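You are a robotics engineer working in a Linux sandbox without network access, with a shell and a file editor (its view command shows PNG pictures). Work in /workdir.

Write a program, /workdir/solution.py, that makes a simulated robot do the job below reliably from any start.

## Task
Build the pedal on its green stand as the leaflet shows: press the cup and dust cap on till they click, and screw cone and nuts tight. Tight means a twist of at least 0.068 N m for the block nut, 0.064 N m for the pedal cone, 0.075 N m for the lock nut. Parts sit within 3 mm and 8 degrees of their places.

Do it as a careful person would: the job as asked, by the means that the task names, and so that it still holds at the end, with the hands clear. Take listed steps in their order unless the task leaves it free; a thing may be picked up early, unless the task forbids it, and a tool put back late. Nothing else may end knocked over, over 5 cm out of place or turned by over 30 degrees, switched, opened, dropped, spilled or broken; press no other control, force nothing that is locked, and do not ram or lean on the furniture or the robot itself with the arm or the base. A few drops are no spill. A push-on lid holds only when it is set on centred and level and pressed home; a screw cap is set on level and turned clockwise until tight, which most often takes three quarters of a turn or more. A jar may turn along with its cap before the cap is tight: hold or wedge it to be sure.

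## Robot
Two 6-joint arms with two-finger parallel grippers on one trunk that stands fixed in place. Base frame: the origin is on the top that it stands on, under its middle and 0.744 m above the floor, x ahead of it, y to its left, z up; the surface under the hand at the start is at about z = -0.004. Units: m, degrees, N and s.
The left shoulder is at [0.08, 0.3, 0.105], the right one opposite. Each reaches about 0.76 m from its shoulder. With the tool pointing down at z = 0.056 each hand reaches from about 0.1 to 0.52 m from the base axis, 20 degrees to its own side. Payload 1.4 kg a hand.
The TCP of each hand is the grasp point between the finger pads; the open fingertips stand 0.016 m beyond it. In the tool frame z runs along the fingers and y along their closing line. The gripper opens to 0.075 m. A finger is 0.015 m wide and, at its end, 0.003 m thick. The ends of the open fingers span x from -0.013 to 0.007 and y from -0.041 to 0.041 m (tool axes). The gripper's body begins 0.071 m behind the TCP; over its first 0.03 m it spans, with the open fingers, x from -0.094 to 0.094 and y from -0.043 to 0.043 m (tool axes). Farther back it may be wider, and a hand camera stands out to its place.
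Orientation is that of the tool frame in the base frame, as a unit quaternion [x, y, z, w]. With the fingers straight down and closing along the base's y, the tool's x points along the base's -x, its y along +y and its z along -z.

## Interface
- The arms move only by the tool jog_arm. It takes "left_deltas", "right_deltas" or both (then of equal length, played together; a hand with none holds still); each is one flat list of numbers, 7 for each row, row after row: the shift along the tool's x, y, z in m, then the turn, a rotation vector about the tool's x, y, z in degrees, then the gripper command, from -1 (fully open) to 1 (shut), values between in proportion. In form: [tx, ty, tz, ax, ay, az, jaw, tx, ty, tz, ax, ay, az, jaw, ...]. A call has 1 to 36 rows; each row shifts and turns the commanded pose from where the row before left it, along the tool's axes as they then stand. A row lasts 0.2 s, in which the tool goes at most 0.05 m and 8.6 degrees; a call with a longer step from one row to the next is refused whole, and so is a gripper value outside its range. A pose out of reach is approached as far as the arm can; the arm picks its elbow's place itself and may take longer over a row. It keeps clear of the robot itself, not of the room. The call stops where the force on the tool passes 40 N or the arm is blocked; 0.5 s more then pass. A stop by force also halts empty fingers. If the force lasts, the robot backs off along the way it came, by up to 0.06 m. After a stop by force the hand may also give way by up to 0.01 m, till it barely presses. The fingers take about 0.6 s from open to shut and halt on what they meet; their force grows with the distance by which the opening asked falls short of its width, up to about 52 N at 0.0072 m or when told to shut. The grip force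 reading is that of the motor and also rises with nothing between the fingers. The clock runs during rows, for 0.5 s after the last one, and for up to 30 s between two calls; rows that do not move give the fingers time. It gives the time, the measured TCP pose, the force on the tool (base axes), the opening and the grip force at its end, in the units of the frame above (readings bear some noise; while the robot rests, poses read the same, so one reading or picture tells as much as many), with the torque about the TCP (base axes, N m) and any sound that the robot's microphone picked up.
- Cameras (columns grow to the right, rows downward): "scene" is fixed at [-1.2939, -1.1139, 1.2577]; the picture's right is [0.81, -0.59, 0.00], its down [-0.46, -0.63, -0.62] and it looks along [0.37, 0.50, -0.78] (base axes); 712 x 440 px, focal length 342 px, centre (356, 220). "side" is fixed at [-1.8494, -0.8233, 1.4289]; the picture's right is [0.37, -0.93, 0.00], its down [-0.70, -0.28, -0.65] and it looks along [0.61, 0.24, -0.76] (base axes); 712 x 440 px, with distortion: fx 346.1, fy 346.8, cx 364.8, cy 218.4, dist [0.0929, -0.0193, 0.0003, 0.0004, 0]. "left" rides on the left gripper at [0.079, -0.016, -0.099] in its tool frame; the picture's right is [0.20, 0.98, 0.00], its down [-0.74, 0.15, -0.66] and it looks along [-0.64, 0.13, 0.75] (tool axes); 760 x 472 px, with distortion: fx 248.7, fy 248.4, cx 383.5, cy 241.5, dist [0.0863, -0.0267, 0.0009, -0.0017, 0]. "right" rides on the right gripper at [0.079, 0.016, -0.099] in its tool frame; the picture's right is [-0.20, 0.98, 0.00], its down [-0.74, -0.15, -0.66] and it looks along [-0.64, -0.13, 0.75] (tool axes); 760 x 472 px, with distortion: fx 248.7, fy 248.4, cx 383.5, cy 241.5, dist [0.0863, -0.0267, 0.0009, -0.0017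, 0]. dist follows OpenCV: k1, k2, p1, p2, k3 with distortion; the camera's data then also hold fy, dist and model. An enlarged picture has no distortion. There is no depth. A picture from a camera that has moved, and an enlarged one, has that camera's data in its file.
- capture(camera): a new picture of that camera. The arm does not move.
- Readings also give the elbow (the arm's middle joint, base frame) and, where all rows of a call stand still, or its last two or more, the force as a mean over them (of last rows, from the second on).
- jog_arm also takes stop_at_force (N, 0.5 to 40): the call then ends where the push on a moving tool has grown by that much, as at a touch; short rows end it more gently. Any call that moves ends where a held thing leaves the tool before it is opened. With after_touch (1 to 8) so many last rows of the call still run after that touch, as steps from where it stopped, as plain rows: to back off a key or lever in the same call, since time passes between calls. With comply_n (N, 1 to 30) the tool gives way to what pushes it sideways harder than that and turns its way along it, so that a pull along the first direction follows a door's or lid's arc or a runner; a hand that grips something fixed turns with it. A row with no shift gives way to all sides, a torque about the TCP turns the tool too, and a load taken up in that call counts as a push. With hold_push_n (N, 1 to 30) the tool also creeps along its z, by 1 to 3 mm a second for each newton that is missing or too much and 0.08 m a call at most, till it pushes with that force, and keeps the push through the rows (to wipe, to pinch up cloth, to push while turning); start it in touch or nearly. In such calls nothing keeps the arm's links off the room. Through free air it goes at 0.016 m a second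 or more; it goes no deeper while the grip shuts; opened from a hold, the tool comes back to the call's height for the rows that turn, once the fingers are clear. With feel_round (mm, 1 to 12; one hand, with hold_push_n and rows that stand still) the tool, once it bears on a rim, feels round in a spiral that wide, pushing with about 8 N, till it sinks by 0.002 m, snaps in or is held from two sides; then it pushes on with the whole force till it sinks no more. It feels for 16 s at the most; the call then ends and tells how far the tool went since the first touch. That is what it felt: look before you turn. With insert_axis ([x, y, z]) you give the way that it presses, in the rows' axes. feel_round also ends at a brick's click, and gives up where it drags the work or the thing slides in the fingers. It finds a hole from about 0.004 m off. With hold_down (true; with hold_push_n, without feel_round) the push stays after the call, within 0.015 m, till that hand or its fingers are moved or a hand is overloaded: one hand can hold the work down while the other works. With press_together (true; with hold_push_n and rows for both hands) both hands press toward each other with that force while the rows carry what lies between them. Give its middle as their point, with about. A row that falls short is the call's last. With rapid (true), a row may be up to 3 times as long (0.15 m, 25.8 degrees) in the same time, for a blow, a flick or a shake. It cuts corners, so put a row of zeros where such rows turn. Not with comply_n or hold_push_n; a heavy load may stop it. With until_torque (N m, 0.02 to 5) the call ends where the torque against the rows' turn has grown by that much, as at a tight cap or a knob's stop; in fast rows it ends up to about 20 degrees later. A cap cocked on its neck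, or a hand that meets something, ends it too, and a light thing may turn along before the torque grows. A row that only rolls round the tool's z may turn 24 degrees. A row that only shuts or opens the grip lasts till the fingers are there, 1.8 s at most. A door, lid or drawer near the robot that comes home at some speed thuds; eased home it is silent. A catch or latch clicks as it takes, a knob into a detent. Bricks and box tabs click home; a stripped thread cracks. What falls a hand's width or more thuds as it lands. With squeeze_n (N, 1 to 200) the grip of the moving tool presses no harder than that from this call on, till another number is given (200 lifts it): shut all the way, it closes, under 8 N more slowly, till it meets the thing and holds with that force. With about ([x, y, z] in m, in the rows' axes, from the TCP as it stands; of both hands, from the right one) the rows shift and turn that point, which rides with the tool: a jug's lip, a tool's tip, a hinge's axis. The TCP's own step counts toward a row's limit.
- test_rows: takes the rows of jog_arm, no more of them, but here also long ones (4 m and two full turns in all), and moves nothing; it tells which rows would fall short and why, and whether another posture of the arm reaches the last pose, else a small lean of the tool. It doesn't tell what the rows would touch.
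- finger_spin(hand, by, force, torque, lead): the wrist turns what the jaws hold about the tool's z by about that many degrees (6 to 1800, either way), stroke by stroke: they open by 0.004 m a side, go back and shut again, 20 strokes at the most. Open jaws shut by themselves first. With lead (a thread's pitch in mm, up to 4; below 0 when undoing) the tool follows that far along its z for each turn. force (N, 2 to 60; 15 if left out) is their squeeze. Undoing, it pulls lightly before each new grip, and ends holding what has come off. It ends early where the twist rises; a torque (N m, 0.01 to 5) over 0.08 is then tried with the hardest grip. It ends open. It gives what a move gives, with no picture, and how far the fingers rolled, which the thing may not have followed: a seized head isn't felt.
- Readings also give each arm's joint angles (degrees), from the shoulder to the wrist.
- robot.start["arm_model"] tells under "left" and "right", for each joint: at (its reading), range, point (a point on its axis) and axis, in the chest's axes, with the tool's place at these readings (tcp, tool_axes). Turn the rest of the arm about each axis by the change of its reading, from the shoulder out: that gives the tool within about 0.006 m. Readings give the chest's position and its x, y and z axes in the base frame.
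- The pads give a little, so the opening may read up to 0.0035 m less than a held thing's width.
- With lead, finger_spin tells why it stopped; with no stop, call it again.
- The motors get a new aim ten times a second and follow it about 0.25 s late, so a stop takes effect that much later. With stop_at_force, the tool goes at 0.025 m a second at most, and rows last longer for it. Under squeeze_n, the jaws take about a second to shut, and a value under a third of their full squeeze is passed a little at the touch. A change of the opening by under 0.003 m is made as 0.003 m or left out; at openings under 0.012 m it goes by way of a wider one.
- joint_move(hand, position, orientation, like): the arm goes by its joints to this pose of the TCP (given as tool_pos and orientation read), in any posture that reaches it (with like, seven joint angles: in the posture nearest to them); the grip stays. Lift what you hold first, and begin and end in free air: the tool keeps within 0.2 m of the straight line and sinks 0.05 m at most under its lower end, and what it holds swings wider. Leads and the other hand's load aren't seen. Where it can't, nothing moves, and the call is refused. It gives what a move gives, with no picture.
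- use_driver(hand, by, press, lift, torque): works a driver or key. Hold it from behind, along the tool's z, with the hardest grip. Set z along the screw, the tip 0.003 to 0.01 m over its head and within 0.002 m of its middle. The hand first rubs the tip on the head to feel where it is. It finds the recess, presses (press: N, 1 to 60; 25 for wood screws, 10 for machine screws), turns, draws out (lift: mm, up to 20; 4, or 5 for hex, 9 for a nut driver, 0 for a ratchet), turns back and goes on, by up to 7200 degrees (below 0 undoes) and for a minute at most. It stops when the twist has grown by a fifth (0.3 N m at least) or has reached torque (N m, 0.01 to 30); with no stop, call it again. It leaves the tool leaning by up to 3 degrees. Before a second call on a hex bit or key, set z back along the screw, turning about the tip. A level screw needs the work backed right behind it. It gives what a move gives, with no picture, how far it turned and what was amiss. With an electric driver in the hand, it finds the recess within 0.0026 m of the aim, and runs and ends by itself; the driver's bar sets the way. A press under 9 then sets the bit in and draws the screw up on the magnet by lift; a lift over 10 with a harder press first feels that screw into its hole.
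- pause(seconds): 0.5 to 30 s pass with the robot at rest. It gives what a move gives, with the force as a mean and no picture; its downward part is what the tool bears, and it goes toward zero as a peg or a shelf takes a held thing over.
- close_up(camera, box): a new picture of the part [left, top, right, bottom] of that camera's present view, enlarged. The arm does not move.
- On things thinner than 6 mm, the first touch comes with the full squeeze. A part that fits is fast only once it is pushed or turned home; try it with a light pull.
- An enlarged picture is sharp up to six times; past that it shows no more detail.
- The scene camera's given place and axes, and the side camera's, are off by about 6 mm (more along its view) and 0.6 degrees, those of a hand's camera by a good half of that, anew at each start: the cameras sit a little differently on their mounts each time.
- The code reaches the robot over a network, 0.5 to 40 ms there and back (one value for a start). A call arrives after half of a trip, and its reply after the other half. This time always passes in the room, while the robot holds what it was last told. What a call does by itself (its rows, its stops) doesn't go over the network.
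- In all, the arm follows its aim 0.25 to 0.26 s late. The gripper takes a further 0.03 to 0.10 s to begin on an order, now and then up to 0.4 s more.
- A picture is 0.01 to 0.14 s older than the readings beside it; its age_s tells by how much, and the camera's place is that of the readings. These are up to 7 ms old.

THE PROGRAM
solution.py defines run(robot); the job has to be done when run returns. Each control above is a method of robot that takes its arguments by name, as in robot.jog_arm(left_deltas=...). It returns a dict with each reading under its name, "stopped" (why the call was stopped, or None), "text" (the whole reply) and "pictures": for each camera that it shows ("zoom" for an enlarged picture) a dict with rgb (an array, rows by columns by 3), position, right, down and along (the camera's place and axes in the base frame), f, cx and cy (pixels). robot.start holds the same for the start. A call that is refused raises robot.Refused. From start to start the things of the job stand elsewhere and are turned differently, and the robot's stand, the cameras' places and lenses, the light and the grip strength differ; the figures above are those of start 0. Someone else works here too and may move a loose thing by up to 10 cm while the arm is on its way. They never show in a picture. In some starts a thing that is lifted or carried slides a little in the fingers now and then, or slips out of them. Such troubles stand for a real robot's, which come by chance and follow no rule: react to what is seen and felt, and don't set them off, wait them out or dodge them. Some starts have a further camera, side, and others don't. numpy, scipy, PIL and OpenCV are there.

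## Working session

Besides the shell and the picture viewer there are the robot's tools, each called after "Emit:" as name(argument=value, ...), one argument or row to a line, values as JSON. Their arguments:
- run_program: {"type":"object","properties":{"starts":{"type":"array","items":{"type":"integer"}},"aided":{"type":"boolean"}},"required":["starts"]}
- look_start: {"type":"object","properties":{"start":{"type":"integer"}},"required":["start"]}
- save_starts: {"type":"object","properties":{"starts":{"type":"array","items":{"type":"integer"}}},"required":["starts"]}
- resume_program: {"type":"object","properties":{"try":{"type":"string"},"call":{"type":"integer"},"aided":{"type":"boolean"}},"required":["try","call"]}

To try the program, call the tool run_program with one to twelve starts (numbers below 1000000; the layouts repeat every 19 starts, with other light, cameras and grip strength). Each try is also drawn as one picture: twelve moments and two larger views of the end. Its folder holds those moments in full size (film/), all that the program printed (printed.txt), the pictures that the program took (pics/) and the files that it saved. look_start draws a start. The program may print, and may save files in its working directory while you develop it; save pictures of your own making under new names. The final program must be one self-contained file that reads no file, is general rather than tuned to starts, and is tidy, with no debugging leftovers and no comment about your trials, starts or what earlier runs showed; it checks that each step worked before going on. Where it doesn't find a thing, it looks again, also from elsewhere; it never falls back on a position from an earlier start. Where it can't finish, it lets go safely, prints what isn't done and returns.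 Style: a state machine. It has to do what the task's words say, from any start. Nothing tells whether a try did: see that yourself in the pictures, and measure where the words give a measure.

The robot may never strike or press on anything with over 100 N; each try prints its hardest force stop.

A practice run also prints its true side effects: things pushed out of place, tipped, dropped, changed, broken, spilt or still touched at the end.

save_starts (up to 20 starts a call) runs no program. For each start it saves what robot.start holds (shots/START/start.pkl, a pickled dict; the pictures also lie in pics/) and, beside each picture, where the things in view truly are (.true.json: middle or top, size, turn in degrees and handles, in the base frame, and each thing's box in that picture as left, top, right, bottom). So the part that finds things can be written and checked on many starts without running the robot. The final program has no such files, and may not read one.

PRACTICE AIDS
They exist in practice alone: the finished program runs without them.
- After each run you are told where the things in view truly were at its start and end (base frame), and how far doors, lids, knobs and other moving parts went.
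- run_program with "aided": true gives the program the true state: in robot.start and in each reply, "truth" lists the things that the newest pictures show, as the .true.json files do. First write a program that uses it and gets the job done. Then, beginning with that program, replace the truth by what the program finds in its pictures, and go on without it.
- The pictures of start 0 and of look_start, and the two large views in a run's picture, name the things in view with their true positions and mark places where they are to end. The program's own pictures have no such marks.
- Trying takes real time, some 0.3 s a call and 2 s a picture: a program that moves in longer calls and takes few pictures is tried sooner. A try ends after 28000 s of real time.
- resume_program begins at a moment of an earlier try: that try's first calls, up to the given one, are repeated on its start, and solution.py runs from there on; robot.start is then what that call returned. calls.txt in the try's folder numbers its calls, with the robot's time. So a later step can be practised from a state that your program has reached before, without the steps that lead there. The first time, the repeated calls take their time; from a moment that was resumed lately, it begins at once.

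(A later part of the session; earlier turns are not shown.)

```bash
cd /workdir && cat src/j_plan.py
```

```text
from i_gauge import *


# ---------------------------------------------------------------- choosing grips

@dataclass(eq=False)
class Grip:
    """A way to hold a part: its pose in the hand, and the band by which it is held."""
    frame: np.ndarray
    band: Band
    cost: float = 0.0

    @property
    def width(self):
        return self.band.width * MM

    def moved(self, by):
        return Grip(self.frame @ by, self.band, self.cost)

    def hand(self, place):
        return place @ inverse(self.frame)


@dataclass(eq=False)
class Descent:
    """A straight approach to a part's place from the motor angles above; way points back along it."""
    arm: Arm
    grip: Grip
    place: np.ndarray
    opening: float
    above: np.ndarray
    cost: float
    way: np.ndarray

    @property
    def yaw(self):
        return heading(self.place[:3, 0])


def cheapest(choices):
    return min(filter(None, choices), key=lambda choice: choice.cost, default=None)


def grip_at(band, edge, lean, cost=0.0):
    """The grip whose fingertips reach to the height edge of a part, and lean by that angle from its axis."""
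    axes = hand_axes(0, lean)
    reach = (TIP_CORNERS - PAD) @ axes[2]
    height = edge - (reach.min() if abs(lean) <= np.pi / 2 else reach.max())
    return Grip(inverse(pose((band.x * MM, 0, height) - axes @ PAD, axes)), band, cost)


def grips(kind, leans):
    for (rank, band), lean in itertools.product(enumerate(kind.bands), leans):
        edge, best = (band.lowest, 35) if abs(lean) <= 90 else (band.highest, -155)
        if edge is not None:
            grip = grip_at(band, edge * MM, lean * DEG, 0.5 * rank * (kind is not PLATE) + abs(wrap((lean - best) * DEG)))
            yield grip.moved(pose(axes=rotation(-EZ * band.turns[0] * DEG)))


def grip_of(part):
    return Grip(part.frame, part.band)


def around(grip):
    """The opening at which the fingers pass around a part's corners."""
    return 1.1 * grip.width + 6.5 * MM


def turned_over(kind):
    return pose(2 * kind.shape.middle[2] * EZ, rotation(EX * np.pi))


def variants(kind, grip):
    """The grips that hold a part just as this one does, for all that can be told."""
    turned_ones = [grip.moved(pose(axes=rotation(EZ * (turn - grip.band.turns[0]) * DEG))) for turn in grip.band.turns]
    return turned_ones + [each.moved(turned_over(kind)) for each in turned_ones if kind.reversible]


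def upright_grip(kind, grip):
    """The same grip with a reversible part counted as standing the way up that suits the hand."""
    return grip.moved(turned_over(kind)) if kind.reversible and grip.frame[:3, 2] @ (0.5, 0, 1) > 0 else grip


class Planner:
    """Finds grips, and poses for them, that the arms reach with room to spare."""
    MARGIN = 4.5 * DEG
    HOVER = 22 * MM
    LEANS = (35, 27, 42, 18, 50, 60, 70, 80, 90, 8, -5, -20)
    ODD_LEANS = (-35, -50, -65, -80, -100, -115, -125, -135, -150, -165, 180, 165, 150, 135, 125, 115, 105)
    MEETING_RANGE = (0, -40, 45, -60, 35, -105), (100, 50, 150, 75, 145, 105)

    def __init__(self, cell):
        self.cell = cell
        self.postures = cell.random.uniform(*self.MEETING_RANGE, (15000, 6)) * DEG

    def strain(self, arm, angles):
        """How awkward a posture is; after a setback also how far it is out of favour, by chance."""
        near_limit = max(0.0, 1 - arm.real.margin(angles) / (12 * DEG))
        whim = 0.15 * min(self.cell.setbacks, 3) * self.cell.random.random()
        return near_limit + 0.25 * (angles[4] - np.pi / 2) ** 2 + 0.15 * angles[5] ** 2 + max(0.0, 1 - angles[2]) + whim

    def crowding(self, arm, angles, hand, opening, without=()):
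        """How close a posture comes to things, or None if it is too close."""
        bodies, links = arm.hand_bodies(hand, opening), arm.link_bodies(angles)
        floor, furniture, small = self.cell.floor, self.cell.furniture, self.cell.small_things(without)
        return tightness((bodies[:2], floor, 0, 1), (bodies[2:], floor + small, 8, 20), (bodies[:2], small, 0.8, 5),
                         (bodies + links, furniture, 12, 30), (bodies, links[:1], 15, 30), (links[1:], floor + small, 12, 25))

    def descent(self, arm, grip, place, opening, rises, without=(), way=EZ):
        """The way to a place from the farthest of rises (least, most) that the arm can make."""
        hand = grip.hand(place)
        angles, cost = arm.reach(hand), 0.0
        for rise in np.unique(np.r_[np.arange(0, rises[1], 12 * MM), rises]):
            higher = None if angles is None else arm.reach(shifted(hand, rise * way), angles)
            crowding = None if higher is None else self.crowding(arm, higher, shifted(hand, rise * way), opening, without)
            if crowding is None:
                if rise <= rises[0]:
                    return None
                cost += 6 * (rises[1] - rise)
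                break
            angles, cost = higher, max(cost, crowding + self.strain(arm, higher))
        return Descent(arm, grip, place, opening, angles, cost + grip.cost, way)

    def easiest(self, arm, options, work_out, enough=3):
        """The best descent for the (grip, place) options, of which those with easy postures are tried first."""
        postures = [(arm.reach(grip.hand(place)), grip, place) for grip, place in options]
        postures = sorted((p for p in postures if p[0] is not None), key=lambda p: self.strain(arm, p[0]))
        return cheapest(itertools.islice(filter(None, (work_out(grip, place) for _, grip, place in postures)), enough))

    def picking(self, arm, part, grip, place):
        """The way down to a part that lies at place, or that is to lie there."""
        def work_out(variant, _):
            for spare in (22, 14, 8):
                descent = self.descent(arm, variant, place, grip.width + spare * MM, (least, max(least, 115 * MM)), [part])
                if descent:
                    eye = (variant.hand(place) @ arm.mount)[:3, 3] + 20 * MM * EZ
                    unseen = hidden(apply(place, part.shape.corners), eye, self.cell.things([part])[2:], 0).mean()
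                    descent.cost += 2 * unseen + (22 - spare) / 20
                    return descent
            return None

        least = 175 * MM - place[2, 3] if apply(place, part.shape.corners)[:, 2].min() > 50 * MM else 35 * MM
        hands = [(variant, variant.hand(place)) for variant in variants(part.kind, grip)]
        return self.easiest(arm, [(variant, place) for variant, hand in hands
                                  if abs(hand[2, 1]) < np.sin(12 * DEG) and hand[2, 2] < -np.cos(62 * DEG)], work_out)

    def placing(self, arm, step, grip, part):
        """The way down the step's rod or spindle, as far as the fingers can go along."""
        def work_out(_, place):
            for drop in np.unique(np.minimum([0, 2, 4, 7, 10, 15], max(0, step.mouths[-1] - 3 - step.rest))) * MM:
                rise = step.mouths[0] * MM + self.HOVER - place[2, 3] - drop
                descent = self.descent(arm, grip, shifted(place, drop * EZ), grip.width + 5 * MM, (rise, rise), [part])
                if descent:
                    descent.cost += drop / (60 * MM if step.kind.thin else 8 * MM)
                    return descent
            return None

        folds = step.kind.folds if step.kind.keyed else 24
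        return self.easiest(arm, [(grip, step.frame(step.rest * MM, 2 * np.pi * k / folds)) for k in range(folds)], work_out, 2)

    def delivering(self, part, step):
        """The way onto the pedal for a part that is held; one that swivels may come to it aslant."""
        turns = np.array([0, -10, 10, -20, 20, -30, 30] if part.kind.swivels else [0]) * DEG
        held = (Grip(turned(part.frame, EY * turn, part.frame[:3, 3]), part.band) for turn in turns)
        return next(filter(None, (self.placing(part.holder, step, grip, part) for grip in held)), None)

    def building(self, part, step):
        """The (arm, grip) pairs with which a part can be built in, with the cost of that in the grip; the best first."""
        descents = filter(None, (self.placing(arm, step, grip, part)
                                 for arm in self.cell.arms for grip in grips(part.kind, self.LEANS)))
        return [(d.arm, Grip(d.grip.frame, d.grip.band, d.cost)) for d in sorted(descents, key=lambda d: d.cost)]

    def direct(self, part, place, building):
        """The best descent to a part with one of the grips in which it can be built in."""
        best = None
        for arm, grip in building:
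            if best is None or grip.cost + 0.3 < best.cost:
                best = cheapest([best, self.picking(arm, part, grip, place)])
        return best

    def meeting(self, giver, part, held, grip):
        """(How tight it is, the way of approach in the giver's hand) if one hand is to take what the other holds."""
        hand, cost = grip.hand(held.frame), 0.0
        way, mine = unit(EZ - hand[:3, 2]), giver.hand_bodies(HERE, held.width) + giver.hand_bodies(HERE, held.width + 12 * MM)
        for gap, spare in ((0, 0), (0, 18), (8, 18), (20, 18), (45, 18)):
            theirs = giver.twin.hand_bodies(shifted(hand, gap * MM * way), grip.width + spare * MM)
            tight = tightness((theirs[:2], mine[:2] + mine[4:6], 2, 8), (theirs[2:], mine[2:6], 12, 40), (theirs[:2], mine[2:4], 12, 30))
            if tight is None:
                return None
            cost = max(cost, tight)
        unseen = hidden(apply(held.frame, part.shape.corners), (hand @ giver.twin.mount)[:3, 3], mine[:4], 0).mean()
        return cost + 2 * unseen, way

    def handing(self, giver, part, held, building):
        """The giver's motor angles, and the other arm's descent, for taking over a part in the grip held; or None."""
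        def traits(hands):
            return np.hstack([hands[:, :3, 3], 0.15 * hands[:, :3, 0], 0.15 * hands[:, :3, 2]])

        taker = giver.twin
        meetings = [(variant, self.meeting(giver, part, held, variant))
                    for arm, grip in building if arm is taker for variant in variants(part.kind, grip)]
        meetings = sorted(((Grip(grip.frame, grip.band, grip.cost + meeting[0]), meeting[1])
                           for grip, meeting in meetings if meeting), key=lambda meeting: meeting[0].cost)
        if not meetings:
            return None
        offers, takes = (np.array([arm.real.forward(angles) for angles in self.postures]) for arm in (giver, taker))
        handy, tree, choices = np.nonzero(np.abs(offers[:, 2, 3] - 0.3) < 0.12)[0], KDTree(traits(takes)), []
        for grip, way in meetings[:24]:
            for index in handy[np.argsort(tree.query(traits(offers[handy] @ grip.hand(held.frame)))[0])[:6]]:
                angles, offer = self.postures[index], offers[index]
                descent = self.descent(taker, grip, offer @ held.frame, grip.width + 18 * MM, (40 * MM, 60 * MM), [part],
                                       offer[:3, :3] @ way)
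                if descent and self.apart(giver, angles, descent):
                    choices.append((descent.cost + self.strain(giver, angles), angles, descent))
        return min(choices, key=lambda choice: choice[0])[1:] if choices else None

    def apart(self, giver, angles, descent):
        """Whether the giver, at these motor angles, is clear of all things and of the arm that takes over."""
        taker, hand, links = descent.arm, descent.grip.hand(descent.place), giver.link_bodies(angles)
        mine, theirs = giver.hand_bodies(giver.real.forward(angles), 40 * MM), taker.link_bodies(taker.reach(hand))
        return tightness((mine, self.cell.things() + links[:1] + theirs, 45, 46), (mine, [(CLUTTER, HERE)], 25, 26),
                         (links, self.cell.things()[2:] + theirs + taker.hand_bodies(hand, 40 * MM), 25, 26)) is not None

    def clearings(self, part):
        """A few free spots on the board, those first that lie within easy reach of both arms."""
        spots = apply(self.cell.board, np.array(list(itertools.product(range(-220, 221, 10), range(-80, 81, 10), [0]))) * MM)
        for shape, frame in self.cell.small_things([part]):
            spots = spots[shape.box_gap(apply(inverse(frame), spots)) > part.shape.radius + 18 * MM]
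        while len(spots):
            spot = spots[np.argmin(sum((np.linalg.norm(spots - arm.foot, axis=1) - 0.3) ** 2 for arm in self.cell.arms))]
            spots = spots[np.linalg.norm(spots - spot, axis=1) > 70 * MM]
            yield spot

    def setting_down(self, arm, part, held, building=None):
        """A descent that lays a part on the board; with building, so that it can then be built in without more ado."""
        for spot, tilt in itertools.product(itertools.islice(self.clearings(part), 6), part.kind.rests):
            for attitude in part.kind.attitudes(tilt, 30 * DEG):
                descent = self.picking(arm, part, held, shifted(attitude, spot))
                if descent and (building is None or self.direct(part, descent.place, building)):
                    return descent
        return None

    def fetching(self, parts, building):
        """The one of the parts, and the descent to it, by which it gets to the pedal with the least regripping."""
        direct = {self.direct(part, part.frame, building): part for part in parts}
        if any(direct):
            return direct[cheapest(direct)], cheapest(direct)
        taken = {self.picking(arm, part, grip, part.frame): part for part in parts for arm in self.cell.arms
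                 for grip in grips(part.kind, self.LEANS + self.ODD_LEANS)}
        pickings = sorted(filter(None, taken), key=lambda descent: descent.cost - 0.7 * descent.grip.cost)
        for sequel, descent in itertools.product((self.handing, self.setting_down), pickings[:8]):
            if sequel(descent.arm, taken[descent], descent.grip, building):
                return taken[descent], descent
        return taken[cheapest(taken)], cheapest(taken)

    # screwing and pressing

    def stack(self, step):
        """The parts that the fingertips come close to, by design, while they fix a part."""
        return [part for part in self.cell.parts if part.step and (part.step.x == step.x or part.kind is PLATE)]

    def fixing(self, arm, part, grip, azimuth):
        """The way down to a part on the pedal for open fingers that lean toward azimuth."""
        place = part.step.held_at(part.frame[2, 3], azimuth)
        rise = 180 * MM - apply(grip.hand(place), TIP_CORNERS)[:, 2].min()
        return self.descent(arm, grip, place, around(grip), (rise, rise), self.stack(part.step))

    def pressing(self, part):
        hold, found = part.step.hold, []
        for arm, lean in itertools.product(self.cell.arms, np.array([12, 20, 28, 36, 45]) * DEG):
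            options = [(grip_at(hold, hold.lowest * MM, lean, 2 * lean), part.step.frame(part.frame[2, 3], turn * DEG))
                       for turn in ALL_ROUND]
            found.append(self.easiest(arm, options, lambda grip, place: self.fixing(arm, part, grip, heading(place[:3, 0]))))
        return cheapest(found)

    def turning(self, part):
        """The best (descent to a nut, angle through which the hand can swing, half of it to either side)."""
        step, choices = part.step, []
        for arm, lean in itertools.product(self.cell.arms, np.array([14, 21, 28, 36, 45]) * DEG):
            grip, arc = grip_at(step.hold, step.hold.lowest * MM, lean), []
            for azimuth in heading(-arm.foot) + np.arange(-90, 91, 5) * DEG:
                angles, crowding = arm.reach(grip.hand(shifted(step.held_at(part.frame[2, 3], azimuth), 3 * MM * EZ))), None
                if arm.real.margin(angles) > self.MARGIN:
                    crowding = self.crowding(arm, angles, grip.hand(step.held_at(0, azimuth)), around(grip), self.stack(step))
                arc = [] if crowding is None else [*arc, (azimuth, crowding + 0.3 * self.strain(arm, angles))]
                eye = (grip.hand(step.held_at(0, azimuth)) @ arm.mount)[:3, 3]
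                shown = not STAND.hides(apply(step.frame(), np.array([(0, 3.5, 8), (0, -3.5, 8)]) * MM), eye, 0).any()
                for first in range(len(arc) - 5 if shown or not step.x else 0):
                    span, worst = azimuth - arc[first][0], max(cost for _, cost in arc[first:])
                    choices.append((worst + 3 / span + lean, arm, grip, azimuth, span))
        for _, arm, grip, azimuth, span in sorted(choices, key=lambda choice: choice[0]):
            descent = self.fixing(arm, part, grip, azimuth - span / 2)
            if descent:
                return descent, span
        return None, 0.0
```

```bash
cd /workdir && cat src/l_fix.py src/n_job.py
```

```text
from k_skill import *


# ---------------------------------------------------------------- screwing and pressing

class Fixer:
    """Screws nuts tight in strokes about their axis, and presses parts home."""
    AT_NUT = np.diag([0.5, 0.5, 1, 0.01, 0.01, 0.01])
    IDLE_TWIST = 0.11  # what the joints' friction adds to the reading, until that has been measured
    SPARE_TWIST = 0.04
    PITCH = 1 * MM

    def __init__(self, cell, gauge, planner):
        self.cell, self.gauge, self.planner = cell, gauge, planner

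    def look_at(self, arm, part, doubt=0.3 * MM):
        """Measures the hand against the pedal, and a part's height and turn on it. Tells whether the part shows."""
        part.frame = part.step.frame(part.frame[2, 3], heading(part.frame[:3, 0]))
        part.doubt = spread(np.array([0.1 * MM, 0.1 * MM, doubt]), np.array([0.3, 0.3, 6]) * DEG)
        return bool(self.gauge.measure(part, [arm], part.kind.spins(10 * DEG)))

    def height_of(self, arm, part, doubt):
        for size in (1, 3):
            if self.look_at(arm, part, size * doubt):
                return part.frame[2, 3]
            self.gauge.loosen(arm, 1)
        raise Setback(f"the {part.kind.name} does not show on the pedal")

    def come_down(self, descent, part):
        """Brings the open fingers down to just over a part on the pedal."""
        arm, hand = descent.arm, descent.grip.hand(descent.place)
        self.cell.park(arm.twin)
        arm.set_opening(descent.opening + 6 * MM)
        self.cell.enter(descent)
        for rise in (arm.hand[2, 3] - hand[2, 3] - 4 * MM, 8 * MM):
            self.look_at(arm, part)
            arm.glide(shifted(hand, rise * EZ), 6 * MM)
            arm.settle(shifted(hand, rise * EZ), apply(hand, PAD), AT_PART, 1.5 * MM)
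        self.look_at(arm, part)
        self.gauge.teach(arm)
        arm.set_opening(descent.opening)

    def swing(self, descent, part, start, end, lift):
        """Takes the hand round a nut's axis from one azimuth to another."""
        arm, path = descent.arm, [descent.arm.angles]
        for azimuth in np.linspace(start, end, int(abs(end - start) / (7.5 * DEG)) + 2)[1:]:
            path.append(arm.reach(shifted(descent.grip.hand(part.step.held_at(part.frame[2, 3], azimuth)), lift * EZ), path[-1]))
            if path[-1] is None:
                raise Setback(f"the {arm.side} arm cannot swing round the {part.kind.name}")
        arm.drive(path[1:], free=lift > 0)

    def twist(self, arm, enough):
        """The torque with which the arm turns clockwise, its own friction included; read again if it is enough."""
        readings = [arm.reply[arm.side + "_ft_torque"][2]]
        while np.mean(readings) > enough and len(readings) < 3:
            arm.rest()
            readings.append(arm.reply[arm.side + "_ft_torque"][2])
        return np.mean(readings)

    def stroke(self, descent, part, azimuths, squeeze, enough):
        """Grips the nut and turns it through the azimuths until the twist is enough. Gives the twist at each stop."""
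        arm, hand, twists = descent.arm, descent.grip.hand(part.step.held_at(part.frame[2, 3], azimuths[0])), []
        arm.settle(hand, apply(hand, PAD), self.AT_NUT, 0.9 * MM, 3)
        arm.set_opening(0, squeeze_n=squeeze)
        trace("  shut", round(azimuths[0] / DEG), arm.width, arm.reply[arm.side + "_grip_force"])  # DEV
        for start, end in itertools.pairwise(azimuths):
            if not 0.8 < arm.width / descent.grip.width < 1.2:
                raise Setback(f"the fingers are not on the {part.kind.name}")
            self.swing(descent, part, start, end, -0.5 * MM)
            twists.append(self.twist(arm, enough))
            trace("  turned", round(end / DEG), arm.width, arm.reply[arm.side + "_grip_force"], twists[-1])  # DEV
            if twists[-1] > enough:
                break
        arm.let_go(descent.opening)
        return twists

    def screw(self, part):
        """Runs a nut down, and tightens it until the twist has twice exceeded the idle one by more than is asked."""
        descent, span = self.planner.turning(part)
        if descent is None:
            raise Setback(f"no arm can turn the {part.kind.name}")
        arm, step, high, low = descent.arm, part.step, descent.yaw + span / 2, descent.yaw - span / 2
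        trace("  turning", arm.side, "lean", np.arccos(-descent.grip.frame[2, 2]) / DEG, high / DEG, span / DEG)  # DEV
        self.come_down(descent, part)
        for start, end in itertools.pairwise((descent.yaw, low, high)):
            self.swing(descent, part, start, end, 3 * MM)
            self.look_at(arm, part)
            self.gauge.teach(arm)
        idle, heights, proofs, stalls = [self.IDLE_TWIST] * 3, [np.inf] * 2, 0, 0
        while proofs < 2 and stalls * span < 1200 * DEG:
            heights.append(self.height_of(arm, part, 0.4 * MM))
            stalled = min(heights[:-2]) - heights[-1] < 0.7 * self.PITCH * span / (2 * np.pi)
            near, start = stalled or proofs or heights[-1] < (step.seat + 0.8) * MM, high
            square = high - 25 * DEG + wrap(heading(part.frame[:3, 0]) - high + 55 * DEG, 60 * DEG)
            if near and low + 20 * DEG < square < high - 8 * DEG:
                start = square
                self.swing(descent, part, high, start, 1 * MM)
                self.look_at(arm, part)
            azimuths = np.linspace(start, low, round((start - low) / (20 * DEG)) + 1 if near or len(idle) < 8 else 2)
            enough = np.median(idle) + step.torque + self.SPARE_TWIST
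            squeeze = np.interp(stalls * span / DEG, (400, 900), (26, 45)) if near else 12
            twists = self.stroke(descent, part, azimuths, squeeze, enough)
            proofs, stalls, idle = proofs + (twists[-1] > enough), stalls + stalled, idle + ([] if near else twists)
            part.frame = shifted(part.frame, -EZ * self.PITCH * span / (2 * np.pi) * (not near))
            self.swing(descent, part, azimuths[len(twists)], high if proofs < 2 else descent.yaw, 1 * MM)
        arm.back_out()
        if proofs < 2 or heights[-1] > (step.seat + 2) * MM:
            raise Setback(f"the {part.kind.name} does not get tight on its seat")

    def press(self, part):
        """Pushes a part straight down, harder and harder, until it clicks."""
        descent = self.planner.pressing(part)
        if descent is None:
            raise Setback(f"no arm can press the {part.kind.name}")
        arm = descent.arm
        trace("  pressing", arm.side, "lean", np.arccos(-descent.grip.frame[2, 2]) / DEG, descent.yaw / DEG)  # DEV
        self.come_down(descent, part)
        for rise in (2 * MM, 0):
            hand = descent.grip.hand(part.step.frame(part.frame[2, 3] + rise, descent.yaw))
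            arm.settle(hand, apply(hand, PAD), AT_PART, 0.7 * MM)
            self.gauge.measure(part, [arm])
        arm.set_opening(0, squeeze_n=30)
        if not arm.holds(descent.grip.width):
            raise Setback(f"the fingers are not on the {part.kind.name}")
        angles, (hand, jacobian) = arm.angles, arm.real.jacobian(arm.angles)
        tip = apply(hand, TIP_CORNERS[1])
        give = -(lever(tip - hand[:3, 3]) @ jacobian)[2] / arm.STIFFNESS
        self.cell.hush()
        for force in range(4, 53, 4):
            stopped = arm.command([angles + give * (force - k) for k in (2, 0, 0)])
            moved = apply(arm.real.forward(arm.angles), TIP_CORNERS[1]) - tip
            trace("  push", force, moved / MM, arm.reply[arm.side + "_wrist_force"], arm.width, stopped)  # DEV
            if stopped or self.cell.heard(*CLICKS) or norm(moved[:2]) > 7 * MM or moved[2] < -(12 + 0.4 * force) * MM:
                break
        arm.command(np.linspace(arm.aim, angles, 5)[1:])
        arm.let_go(descent.opening)
        arm.back_out()
        if self.height_of(arm, part, 2 * MM) > (part.step.seat + (2 if self.cell.heard(*CLICKS) else 0.7)) * MM:
            raise Setback(f"the {part.kind.name} has not gone home")
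from m_search import *


# ---------------------------------------------------------------- the state machine

class State(enum.Enum):
    SET_UP = enum.auto()
    DECIDE = enum.auto()
    FIND = enum.auto()
    PICK = enum.auto()
    PUT_ON = enum.auto()
    REGRIP = enum.auto()
    CHECK = enum.auto()
    FIX = enum.auto()
    NEXT_STEP = enum.auto()
    RECOVER = enum.auto()
    FINISH = enum.auto()
    DONE = enum.auto()


class Job:
    """Works through the leaflet. Each state is the method of its name, which gives the next state or raises a Setback."""
    PATIENCE = 10  # setbacks in one step
    MOST_GRIPS = 9  # of one part

    def __init__(self, robot):
        self.troubles = Setback, robot.Refused
        self.cell = Cell(robot)
        self.planner, gauge = Planner(self.cell), Gauge(self.cell)
        self.handler, self.fixer = Handler(self.cell, gauge), Fixer(self.cell, gauge, self.planner)
        self.finder = Finder(self.cell)
        self.steps = list(STEPS)
        self.part = None
        self.calibrated = False
        self.grips = self.reseatings = 0

    def run(self):
        state = State.SET_UP
        state = getattr(self, "first", state)  # DEV
        while state is not State.DONE:
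            try:
                watch(self, state)  # DEV
                state = getattr(self, state.name.lower())()
            except self.troubles as trouble:
                watch(self, state, trouble)  # DEV
                print(f"{state.name}: {trouble}")
                self.cell.setbacks += 1
                state = State.RECOVER if self.cell.setbacks < self.PATIENCE else State.FINISH

    @property
    def step(self):
        return self.steps[0]

    def set_up(self):
        self.cell.raise_arms()
        self.cell.find_board()
        for arm in self.cell.arms:
            self.cell.calibrate(arm)
            self.cell.park(arm)
        self.calibrated, self.cell.setbacks = True, 0
        return State.DECIDE

    def candidates(self):
        return [part for part in self.cell.parts
                if part.kind is self.step.kind and part.step in (None, self.step) and part.frame is not None]

    def decide(self):
        self.part = next((part for part in self.candidates() if part.holder or part.step), None)
        if self.part:
            return State.PUT_ON if self.part.holder else State.CHECK
        return State.PICK if self.candidates() else State.FIND

    def find(self):
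        for part in self.finder.missing():
            if part.kind is self.step.kind and part.last_seen is not None \
                    and norm(part.last_seen[:2] - self.step.frame()[:2, 3]) < 12 * MM:
                part.build_in(self.step, min(part.last_seen[2], self.step.mouths[0] * MM), 0)
                if self.handler.locate_built(part):
                    return State.DECIDE
                part.lose()
        self.finder.search([self.cell.peg(step)[:3, 3] if part.last_seen is None else part.last_seen
                            for step, part in zip(STEPS, self.cell.parts) if part.frame is None])
        if not self.candidates():
            self.cell.setbacks += 2
            raise Setback(f"the {self.step.kind.name} is nowhere to be seen")
        return State.PICK

    def pick(self):
        parts = [self.part] if self.part else self.candidates()
        self.part, descent = self.planner.fetching(parts, self.planner.building(parts[0], self.step))
        if descent is None:
            raise Setback(f"no arm can take the {self.step.kind.name}")
        self.grips += 1
        self.handler.pick(self.part, descent)
        return State.PUT_ON

    def put_on(self):
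        descent = self.planner.delivering(self.part, self.step)
        if descent is None:
            return State.REGRIP if self.grips < self.MOST_GRIPS else State.FINISH
        self.cell.hush()
        self.handler.put_on(self.part, self.step, descent)
        return State.CHECK

    def regrip(self):
        part, arm, held = self.part, self.part.holder, grip_of(self.part)
        building = self.planner.building(part, self.step)
        meeting = self.planner.handing(arm, part, held, building) if self.cell.setbacks % 4 < 3 else None
        self.grips += 1
        if meeting:
            self.handler.hand_over(part, *meeting)
            return State.PUT_ON
        descent = self.planner.setting_down(arm, part, held, building) or self.planner.setting_down(arm, part, held)
        if descent is None:
            raise Setback(f"the {part.kind.name} cannot be regripped")
        self.handler.set_down(part, descent)
        return State.PICK

    def check(self):
        part = self.part
        if self.handler.locate_built(part):
            if not self.handler.sits_well(part) and self.reseatings < 2:
                self.reseatings += 1
                return State.PICK
        elif part.kind is not CAGE or self.cell.heard("thud"):  # the cup may well hide the cage
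            part.lose()
            raise Setback(f"the {part.kind.name} is not on the pedal")
        return State.FIX if self.step.fixing else State.NEXT_STEP

    def fix(self):
        getattr(self.fixer, self.step.fixing)(self.part)
        self.cell.follow_stand()
        return State.NEXT_STEP

    def next_step(self):
        step = self.steps.pop(0)
        self.part.frame = step.frame(yaw=0 if step.kind is PLATE else heading(self.part.frame[:3, 0]))
        self.cell.setbacks = self.grips = self.reseatings = 0
        print(f"The {step.kind.name} is in place.")
        return State.DECIDE if self.steps else State.FINISH

    def free(self, arm):
        """Takes stock of what an arm holds, opens it if that is nothing, and backs it out of any tight place."""
        arm.rest()
        if arm.part and not arm.holds(arm.part.band.width * MM):
            arm.part.lose()
        if not arm.part and arm.opening < arm.width + 2 * MM:
            arm.let_go(min(arm.width + 8 * MM, arm.WIDEST))
        arm.back_out()

    def recover(self):
        if not self.calibrated:
            return State.SET_UP
        for arm in sorted(self.cell.arms, key=lambda arm: arm.part is not None):
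            self.free(arm)
        if self.cell.setbacks % 3 == 2:
            self.cell.follow_stand()
        return State.DECIDE

    def put_away(self, arm):
        descent = arm.part and self.planner.setting_down(arm, arm.part, grip_of(arm.part))
        if descent:
            self.handler.set_down(arm.part, descent)

    def finish(self):
        for action, arm in itertools.product((self.free, self.put_away, self.free, self.cell.park), self.cell.arms):
            try:
                action(arm)
            except self.troubles as trouble:
                print(f"FINISH: {trouble}")
        print("Not done: " + ", ".join(step.kind.name for step in self.steps) if self.steps else "The pedal is built.")
        return State.DONE


def run(robot):
    Job(robot).run()
def watch(*a): pass  # DEV
```

```bash
cd /workdir && cat src/c_kit.py; cat dev/rec.py dev/build.py
```

```text
from b_shape import *


# ---------------------------------------------------------------- the robot's and the kit's bodies

def finger_shape(side):
    """One finger in the hand's axes, with its pad in the plane y = 0."""
    shape = Shape(1).line((-4.3, 0, 16), (-37.9, 0.27 * side, -21))
    shape.line((6.5, 3.15 * side, 15), (7.2, 7.6 * side, -11.3)).line((7.2, 7.6 * side, -11.3), (7.4, 11.5 * side, -21))
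    shape.step = 0.3
    shape.line((6.5, 0, 16), (-4.3, 0, 16)).line((6.5, 0, 16), (6.5, 2.5 * side, 16))
    sections = [(16, -4.3, 6.5, 3.0), (-11.3, -29.1, 7.2, 7.6), (-21, -37.9, 7.4, 11.5), (-56, -72, 8, 28), (-71, -88, 8, 8)]
    for pair in zip(sections, sections[1:]):
        shape.solid([(x, y * side, z) for z, far, near, thick in pair for x in (far, near) for y in (0, thick)])
    return shape


def box_shape(x, y, z):
    return Shape(10).solid(list(itertools.product(x, y, z)))


def add_plate(shape, low, high):
    """The outline that both plates of the pedal have."""
    neck = np.arcsin(9.45 / 14)
    for z, side in itertools.product((low, high), (-1, 1)):
        shape.ring(9, z, 26 * side, -side * np.pi / 2, np.pi)
        shape.ring(14, z, 0, neck + (side < 0) * np.pi, np.pi - 2 * neck)
        for y in (-1, 1):
            shape.line((14 * side * np.cos(neck), 9.45 * y, z), (26 * side, 9 * y, z))
    shape.solid([(*p, z) for p in stadium(26, 9) for z in (low, high)])
    return shape.lathe([(14, low), (14, high)], smooth=(0, 1))


def stand_shape():
    shape = Shape(2).prism(rectangle(54.7, 39.7), 2.5, 18.6).lathe([(16, 18.6), (16, 34.1)])
    for side in (-1, 1):
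        shape.prism(rectangle(4.9, 11.7, 29 * side), 18.6, 52.6)
    shape.step = 1.2
    for side in (-1, 1):
        shape.lathe([(2.5, 55.5), (2.5, 137.6), (2.5, 146.75), (1.45, 148)], 26 * side, smooth=(2,))
    shape.lathe([(4.5, 65), (4.5, 138), (3.9, 139), (3.9, 163.5), (2.9, 165)], smooth=(0, 2, 3))
    return add_plate(shape, 53, 55.5)


def leaflet_shape():
    (front, low), (back, high) = LEAFLET_SHEET
    shape = Shape(10).solid([(x, y, z) for x in (-210, 210) for y, z in ((front, low), (97, 0), (97, high), (back, high))])
    for x, y, z in ((-210, front, low), (210, back, high)):
        shape.line((x, front, low), (x, back, high)).line((-210, y, z), (210, y, z))
    return shape


FINGERS = {side: finger_shape(side) for side in (-1, 1)}
PAD = np.array([1.1, 0, 10.6]) * MM
TIP_CORNERS = np.array([(-4.3, 0, 16), (6.5, 0, 16)]) * MM
PALM = box_shape((-94, 8), (-45, 45), (-100, -71)).lathe([(38, -195), (38, -100)], -44)
CAMERA_CASE = box_shape((-22, 22), (-22, 50), (-26, -1))
LINK_RADII = (45, 42, 38)
POLE = Shape(10).lathe([(60, -10), (60, 30)]).lathe([(25, 30), (25, 700)])
STAND = stand_shape()
BOARD_HALF = np.array([280, 110]) * MM
TABLE_LEVEL = -12 * MM
BOARD = Shape(8).prism(rectangle(*BOARD_HALF / MM), TABLE_LEVEL / MM, 0)
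PEG = Shape(10).lathe([(4, 0), (4, 16)])
HERE = np.eye(4)
LEAFLET_SHEET = np.array([(-95, 4), (76, 263)])
LEAFLET = leaflet_shape()
TABLE = box_shape((-700, 700), (-500, 400), (-60, -12))
WALL = box_shape((-700, 900), (390, 600), (0, 800))
CLUTTER = box_shape((-700, 700), (-500, 400), (-60, 85))


def block_shape():
    corners = [(rotation(EZ * k * np.pi / 2) @ (11.5, y, 0))[:2] for k in range(4) for y in (-9.05, 9.05)]
    return Shape(1.5).prism(corners, 0, 80).ring(2.86, 0).ring(2.86, 80)


def plate_shape():
    shape = add_plate(Shape(1), 0.15, 2.35)
    for (radius, x), z in itertools.product([(2.9, -26), (6.85, 0), (2.9, 26)], (0.15, 2.35)):
        shape.ring(radius, z, x)
    return shape


def nut_shape(flats, height, bore):
    return Shape(0.5).prism(hexagon(flats), 0, height).ring(bore, 0).ring(bore, height)


def cage_shape():
    shape = Shape(0.6).lathe([(8.83, 1.65), (8.83, 2.35)]).ring(4.5, 1.65).ring(4.5, 2.35)
    for k in range(11):
        shape.ball(6.8 * level(k * 2 * np.pi / 11) + 2 * EZ, 1.83)
    return shape


@dataclass(frozen=True)
class Band:
    """A place on a part where fingers can close. Sizes in mm, angles in degrees."""
    width: float
    turns: Sequence  # the turns about the part's axis at which they can
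    lowest: float  # how far down the fingertips reach when they come from above
    highest: float  # and how far up when they come from below
    x: float = 0.0


@dataclass(frozen=True, eq=False)
class Kind:
    """A kind of part. Its frame lies in the middle of its underside as it is built in."""
    name: str
    shape: Shape
    folds: int  # how many turns about its axis look alike; 0 if all do
    reversible: bool
    rests: Sequence  # the tilts of its axis at which it can lie, in degrees
    bands: Sequence  # the best one first
    squeeze: float = 18.0

    @property
    def height(self):
        return self.shape.box[1][2]

    @property
    def thin(self):
        return self.height < 5 * MM

    @property
    def keyed(self):
        """Whether its turn about its axis matters on the pedal."""
        return self.folds in (2, 4)

    @property
    def swivels(self):
        """Whether it turns between the pads at the least touch."""
        return self.thin and not self.keyed

    def spins(self, spacing):
        """Turns about its axis, about spacing apart, that make it look different."""
        count = round(2 * np.pi / self.folds / spacing) if self.folds else 1
        return [pose(axes=rotation(EZ * 2 * np.pi * k / max(count * self.folds, 1))) for k in range(count)]

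    def attitudes(self, tilt, spacing):
        """Its frames at one tilt for all headings, with its middle over the origin and its lowest point at z = 0."""
        lying = pose(axes=rotation(EY * tilt * DEG))
        lying = shifted(lying, -np.r_[apply(lying, self.shape.middle)[:2], apply(lying, self.shape.corners)[:, 2].min()])
        if tilt % 180 == 0:
            return [spin @ lying for spin in self.spins(spacing)]
        return [pose(axes=rotation(EZ * yaw)) @ lying for yaw in np.arange(0, np.pi * (2 - self.reversible), spacing)]


ALL_ROUND, FOUR_FLATS, SIX_FLATS = range(0, 360, 15), range(0, 360, 90), range(30, 360, 60)
BARREL = Kind("barrel", Shape(1).lathe([(8.73, 0), (8.73, 80)]).ring(6.63, 0).ring(6.63, 80),
              0, True, (0, 90), [Band(17.5, ALL_ROUND, 55, 25)], 30)
BLOCK = Kind("tread block", block_shape(), 4, True, (0, 90),
             [Band(23, FOUR_FLATS, 55, 25), Band(23, FOUR_FLATS, 68, 12), Band(23, FOUR_FLATS, 60, 20, -5)], 35)
PLATE = Kind("end plate", plate_shape(), 2, True, (0,), [Band(18.4, (0, 180), -5, 7.5, x) for x in (-21, 21)])
NUT = Kind("block nut", nut_shape(10, 6.9, 2.76), 6, True, (0, 90), [Band(10, SIX_FLATS, -1, 8), Band(10, SIX_FLATS, 1, 6)])
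CUP = Kind("cup", Shape(0.8).lathe([(6.4, 0), (6.4, 6), (13, 6), (13, 8)]).tube(9.77, 11.1, 8, 14).ring(4.9, 0),
           0, False, (0, 180, 42, 108), [Band(22.2, ALL_ROUND, 8.8, None), Band(26, ALL_ROUND, None, 13)])
CAGE = Kind("ball cage", cage_shape(), 11, True, (0,), [Band(17.6, ALL_ROUND, -3.5, 7.5), Band(17.6, ALL_ROUND, 0.4, 3.6)])
CONE = Kind("cone", Shape(0.6).prism(hexagon(14), 2.6, 9.4).lathe([(5.5, 0), (8.55, 2.6)]).ring(4.23, 9.4).ring(4.23, 0),
            6, False, (0, 180, 103), [Band(14, SIX_FLATS, 3.2, None), Band(17, ALL_ROUND, None, 5)])
WASHER = Kind("washer", Shape(0.5).lathe([(8, 0.2), (8, 1.35)]).ring(4.22, 0.2).ring(4.22, 1.35),
              0, True, (0,), [Band(16, ALL_ROUND, -5, 6.5), Band(16, ALL_ROUND, 0.1, 1.5)])
LOCK_NUT = Kind("lock nut", nut_shape(12, 6.5, 4.18), 6, True, (0, 90), [Band(12, SIX_FLATS, 0.5, 6), Band(12, SIX_FLATS, 1.5, 5)])
CAP = Kind("dust cap", Shape(0.8).lathe([(13, 0), (13, 22), (10.65, 26)], smooth=(1,)).ring(11.9, 0),
           0, False, (0, 180, 90), [Band(26, ALL_ROUND, 8, 14)], 25)


@dataclass(frozen=True, eq=False)
class Step:
    """One step of the leaflet. Lengths in mm."""
    kind: Kind
    x: float  # which of the two rods and the spindle takes the part
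    mouths: tuple  # the heights at which it has to find its way over or into something
    rest: float  # the height to which it slides
    seat: float  # the height at which it ends
    peg: tuple  # where the board has a peg for it
    fixing: str = None
    hold: Band = None  # where the fingers screw or press it
    floor: float = 0.0  # and how low their tips may come for that
    torque: float = 0.0

    def frame(self, height=None, yaw=0.0):
        return pose((self.x * MM, 0, self.seat * MM if height is None else height), rotation(EZ * yaw))

    def held_at(self, height, yaw):
        """The frame for the fingers to go by when the part is at this height."""
        return self.frame(max(height, (self.floor - self.hold.lowest) * MM), yaw)


STEPS = [Step(BARREL, 0, (165,), 55.5, 55.5, (-115, 50, 0)),
         Step(BLOCK, -26, (148,), 55.5, 55.5, (-235, 50, 0)),
         Step(BLOCK, 26, (148,), 55.5, 55.5, (-175, 50, 0)),
         Step(PLATE, 0, (165, 148), 135.5, 135.5, (-150, -45, 9)),
         Step(NUT, -26, (148,), 143, 138, (-240, -70, 6), "screw", Band(10, SIX_FLATS, -1, None), 139, 0.068),
         Step(NUT, 26, (148,), 143, 138, (-240, -20, 6), "screw", Band(10, SIX_FLATS, -1, None), 139, 0.068),
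         Step(CUP, 0, (165,), 134, 132, (110, 50, 4), "press", Band(22.2, ALL_ROUND, 9.2, None)),
         Step(CAGE, 0, (165,), 141, 141, (170, 50, 8)),
         Step(CONE, 0, (165,), 150.6, 144.7, (230, 50, 5), "screw", Band(14, SIX_FLATS, 2.8, None), 147.3, 0.064),
         Step(WASHER, 0, (165,), 154.6, 154.6, (110, -40, 9)),
         Step(LOCK_NUT, 0, (165,), 162, 156.5, (170, -40, 6), "screw", Band(12, SIX_FLATS, -1, None), 157.5, 0.075),
         Step(CAP, 0, (165, 146), 142.4, 140.2, (230, -40, 0), "press", Band(0, ALL_ROUND, 27, None))]


@dataclass(eq=False)
class Part:
    """A part, with its pose on the board or, while an arm holds it, in that hand."""
    kind: Kind
    frame: np.ndarray = None
    doubt: np.ndarray = None
    holder: object = None
    band: Band = None
    step: Step = None
    last_seen: np.ndarray = None
    clarity: float = 0.0  # how well it has shown in the hand

    @property
    def shape(self):
        return self.kind.shape

    @property
    def place(self):
        return self.holder.hand @ self.frame if self.holder else self.frame

    def pass_to(self, holder, frame):
        if self.holder:
            self.holder.part = None
        if holder:
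            holder.part = self
        self.holder, self.frame, self.step, self.clarity = holder, frame, None, 0.0

    def build_in(self, step, height, yaw):
        self.pass_to(None, step.frame(height, yaw))
        self.step = step

    def lose(self):
        self.last_seen = self.place[:3, 3]
        self.pass_to(None, None)


def resting_doubt(kind, frame, shift):
    """The doubt about a part that lies on something."""
    carry, lean = lever(-frame[:3, :3] @ kind.shape.middle), 1 if abs(frame[2, 2]) > 0.95 else 4
    return carry @ spread(np.array([shift, shift, 2.5 * MM]), np.array([lean, lean, 6]) * DEG) @ carry.T
import pickle,time,os,traceback
np.set_printoptions(precision=2,suppress=True,linewidth=170)
JOB=[None]; COUNT=[0]
class Stop(BaseException): pass
def _wrap():
    look=Arm.look
    def logged(self,points=None,*a,**k):
        v=look(self,points,*a,**k); c=JOB[0].cell; v.n=self.robot.pics-1
        e=dict(n=v.n,side=self.side,frame=v.frame,hand=self.hand,width=self.width,angles=self.angles,clock=self.reply['clock'],pic=dict(f=v.focal[0],fy=v.focal[1],cx=v.centre[0]+.5,cy=v.centre[1]+.5,dist=v.dist),truth=self.robot.truth,call=self.robot.calls,arms=[(a.hand,a.width,a.mount,a.real.chain(a.angles)[1]) for a in c.arms],parts=[(p.kind.name,None if p.frame is None else p.place,bool(p.holder)) for p in c.parts])
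        with open('views.pkl','ab') as f: pickle.dump(e,f)
        return v
    Arm.look=logged
_wrap()
class Spy:
    def __init__(s,robot): s.r=robot; s.start=robot.start; s.Refused=robot.Refused; s.truth=robot.start.get('truth'); s.calls=s.pics=0; s.clock=0; s.t0=time.time()
    def __getattr__(s,n):
        def call(**k):
            if time.time()-s.t0>globals().get('WALL_LIMIT',9000) or s.clock>globals().get('SIM_LIMIT',1e9): raise Stop
            r=getattr(s.r,n)(**k); s.calls+=1; s.pics+=n in('capture','close_up'); s.clock=r.get('clock',s.clock)
            if r.get('pictures'): s.truth=r.get('truth')
            odd={k:v for k,v in r.items() if k in('heard','stopped') and v}
            if odd: trace('  !!',s.calls,n,odd)
            return r
        return call
def note(*a): r=JOB[0].cell.arms[0].robot; trace('[%d %.0fs %.0fw %.0fc p%d]'%(r.calls,r.clock,time.time()-r.t0,time.process_time(),r.pics),*a)
def watch(job,state,trouble=None):
    if trouble is not None:
        note('SETBACK',state.name,repr(trouble))
        if not isinstance(trouble,Setback): trace(traceback.format_exc())
    else:
        if state is State.DECIDE: checkpoint(job)
        note('==',state.name,job.steps[0].kind.name if job.steps else '')
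class _P(pickle.Pickler):
    def persistent_id(s,o):
        if isinstance(o,Spy): return 'robot'
        if isinstance(o,Step): return 'STEPS[%d]'%STEPS.index(o)
        if isinstance(o,Band): return repr(o)
        if isinstance(o,State): return 'State.'+o.name
        if isinstance(o,(Shape,Kind)):
            for k,v in globals().items():
                if v is o and k.isupper(): return k
        if isinstance(o,type) and globals().get(o.__name__) is o and o.__module__==Arm.__module__: return o.__name__
def checkpoint(job):
    c=job.cell; keep=c._hands,c.postures,job.planner.postures; c._hands={}; c.postures=job.planner.postures=None
    for a in c.arms: a.reply={k:v for k,v in a.reply.items() if k not in('pictures','truth')}; a.lens={**a.lens,'rgb':np.zeros((472,760,0))}
    with open('ck%d.pkl'%c.arms[0].robot.calls,'wb') as f: _P(f).dump(job)
    c._hands,c.postures,job.planner.postures=keep
def unpack(data,robot):
    import io
    class U(pickle.Unpickler):
        def persistent_load(s,k): return robot if k=='robot' else eval(k)
    job=U(io.BytesIO(data)).load(); r=np.random.default_rng(0)
    job.cell.postures=r.uniform(*Cell.POSTURE_RANGE,(12000,6))*DEG; job.planner.postures=r.uniform(*Planner.MEETING_RANGE,(15000,6))*DEG
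    return job
def tweak(job,robot): pass
def run(robot):
    import base64,zlib
    robot=Spy(robot)
    if 'CK' in globals(): job=unpack(zlib.decompress(base64.b64decode(CK)),robot); job.first=State.DECIDE; robot.calls=CKCALL
    else: job=Job(robot)
    JOB[0]=job; job.troubles=Exception; tweak(job,robot)
    try: job.run()
    except Stop: note('TIME UP'); print('dev limit at',job.steps[0].kind.name)
    note('END')
import glob,re,sys
out=''
for f in sorted(glob.glob('/workdir/src/[0-9a-z]*.py')):
    s=re.sub(r'^from [a-z]_\w+ import \*\n','',open(f).read(),flags=re.M).strip('\n')
    out+=s+('\n' if f.endswith('0_head.py') else '\n\n\n')
args=[]
for n in sys.argv[1:]:
    if n.endswith('.pkl'):
        import base64,zlib; args+=['CK=%r'%base64.b64encode(zlib.compress(open(n,'rb').read())),'CKCALL='+re.findall(r'ck(\d+)',n)[0]]
    else: args.append(n)
if not args: out=re.sub(r'^.*# DEV\n','',out,flags=re.M)
for n in args: out+=(open(f'/workdir/dev/{n}.py').read() if '=' not in n else n+'\n')+'\n'
open('/workdir/solution.py','w').write(out.rstrip('\n')+'\n')
compile(out,'solution.py','exec')
```

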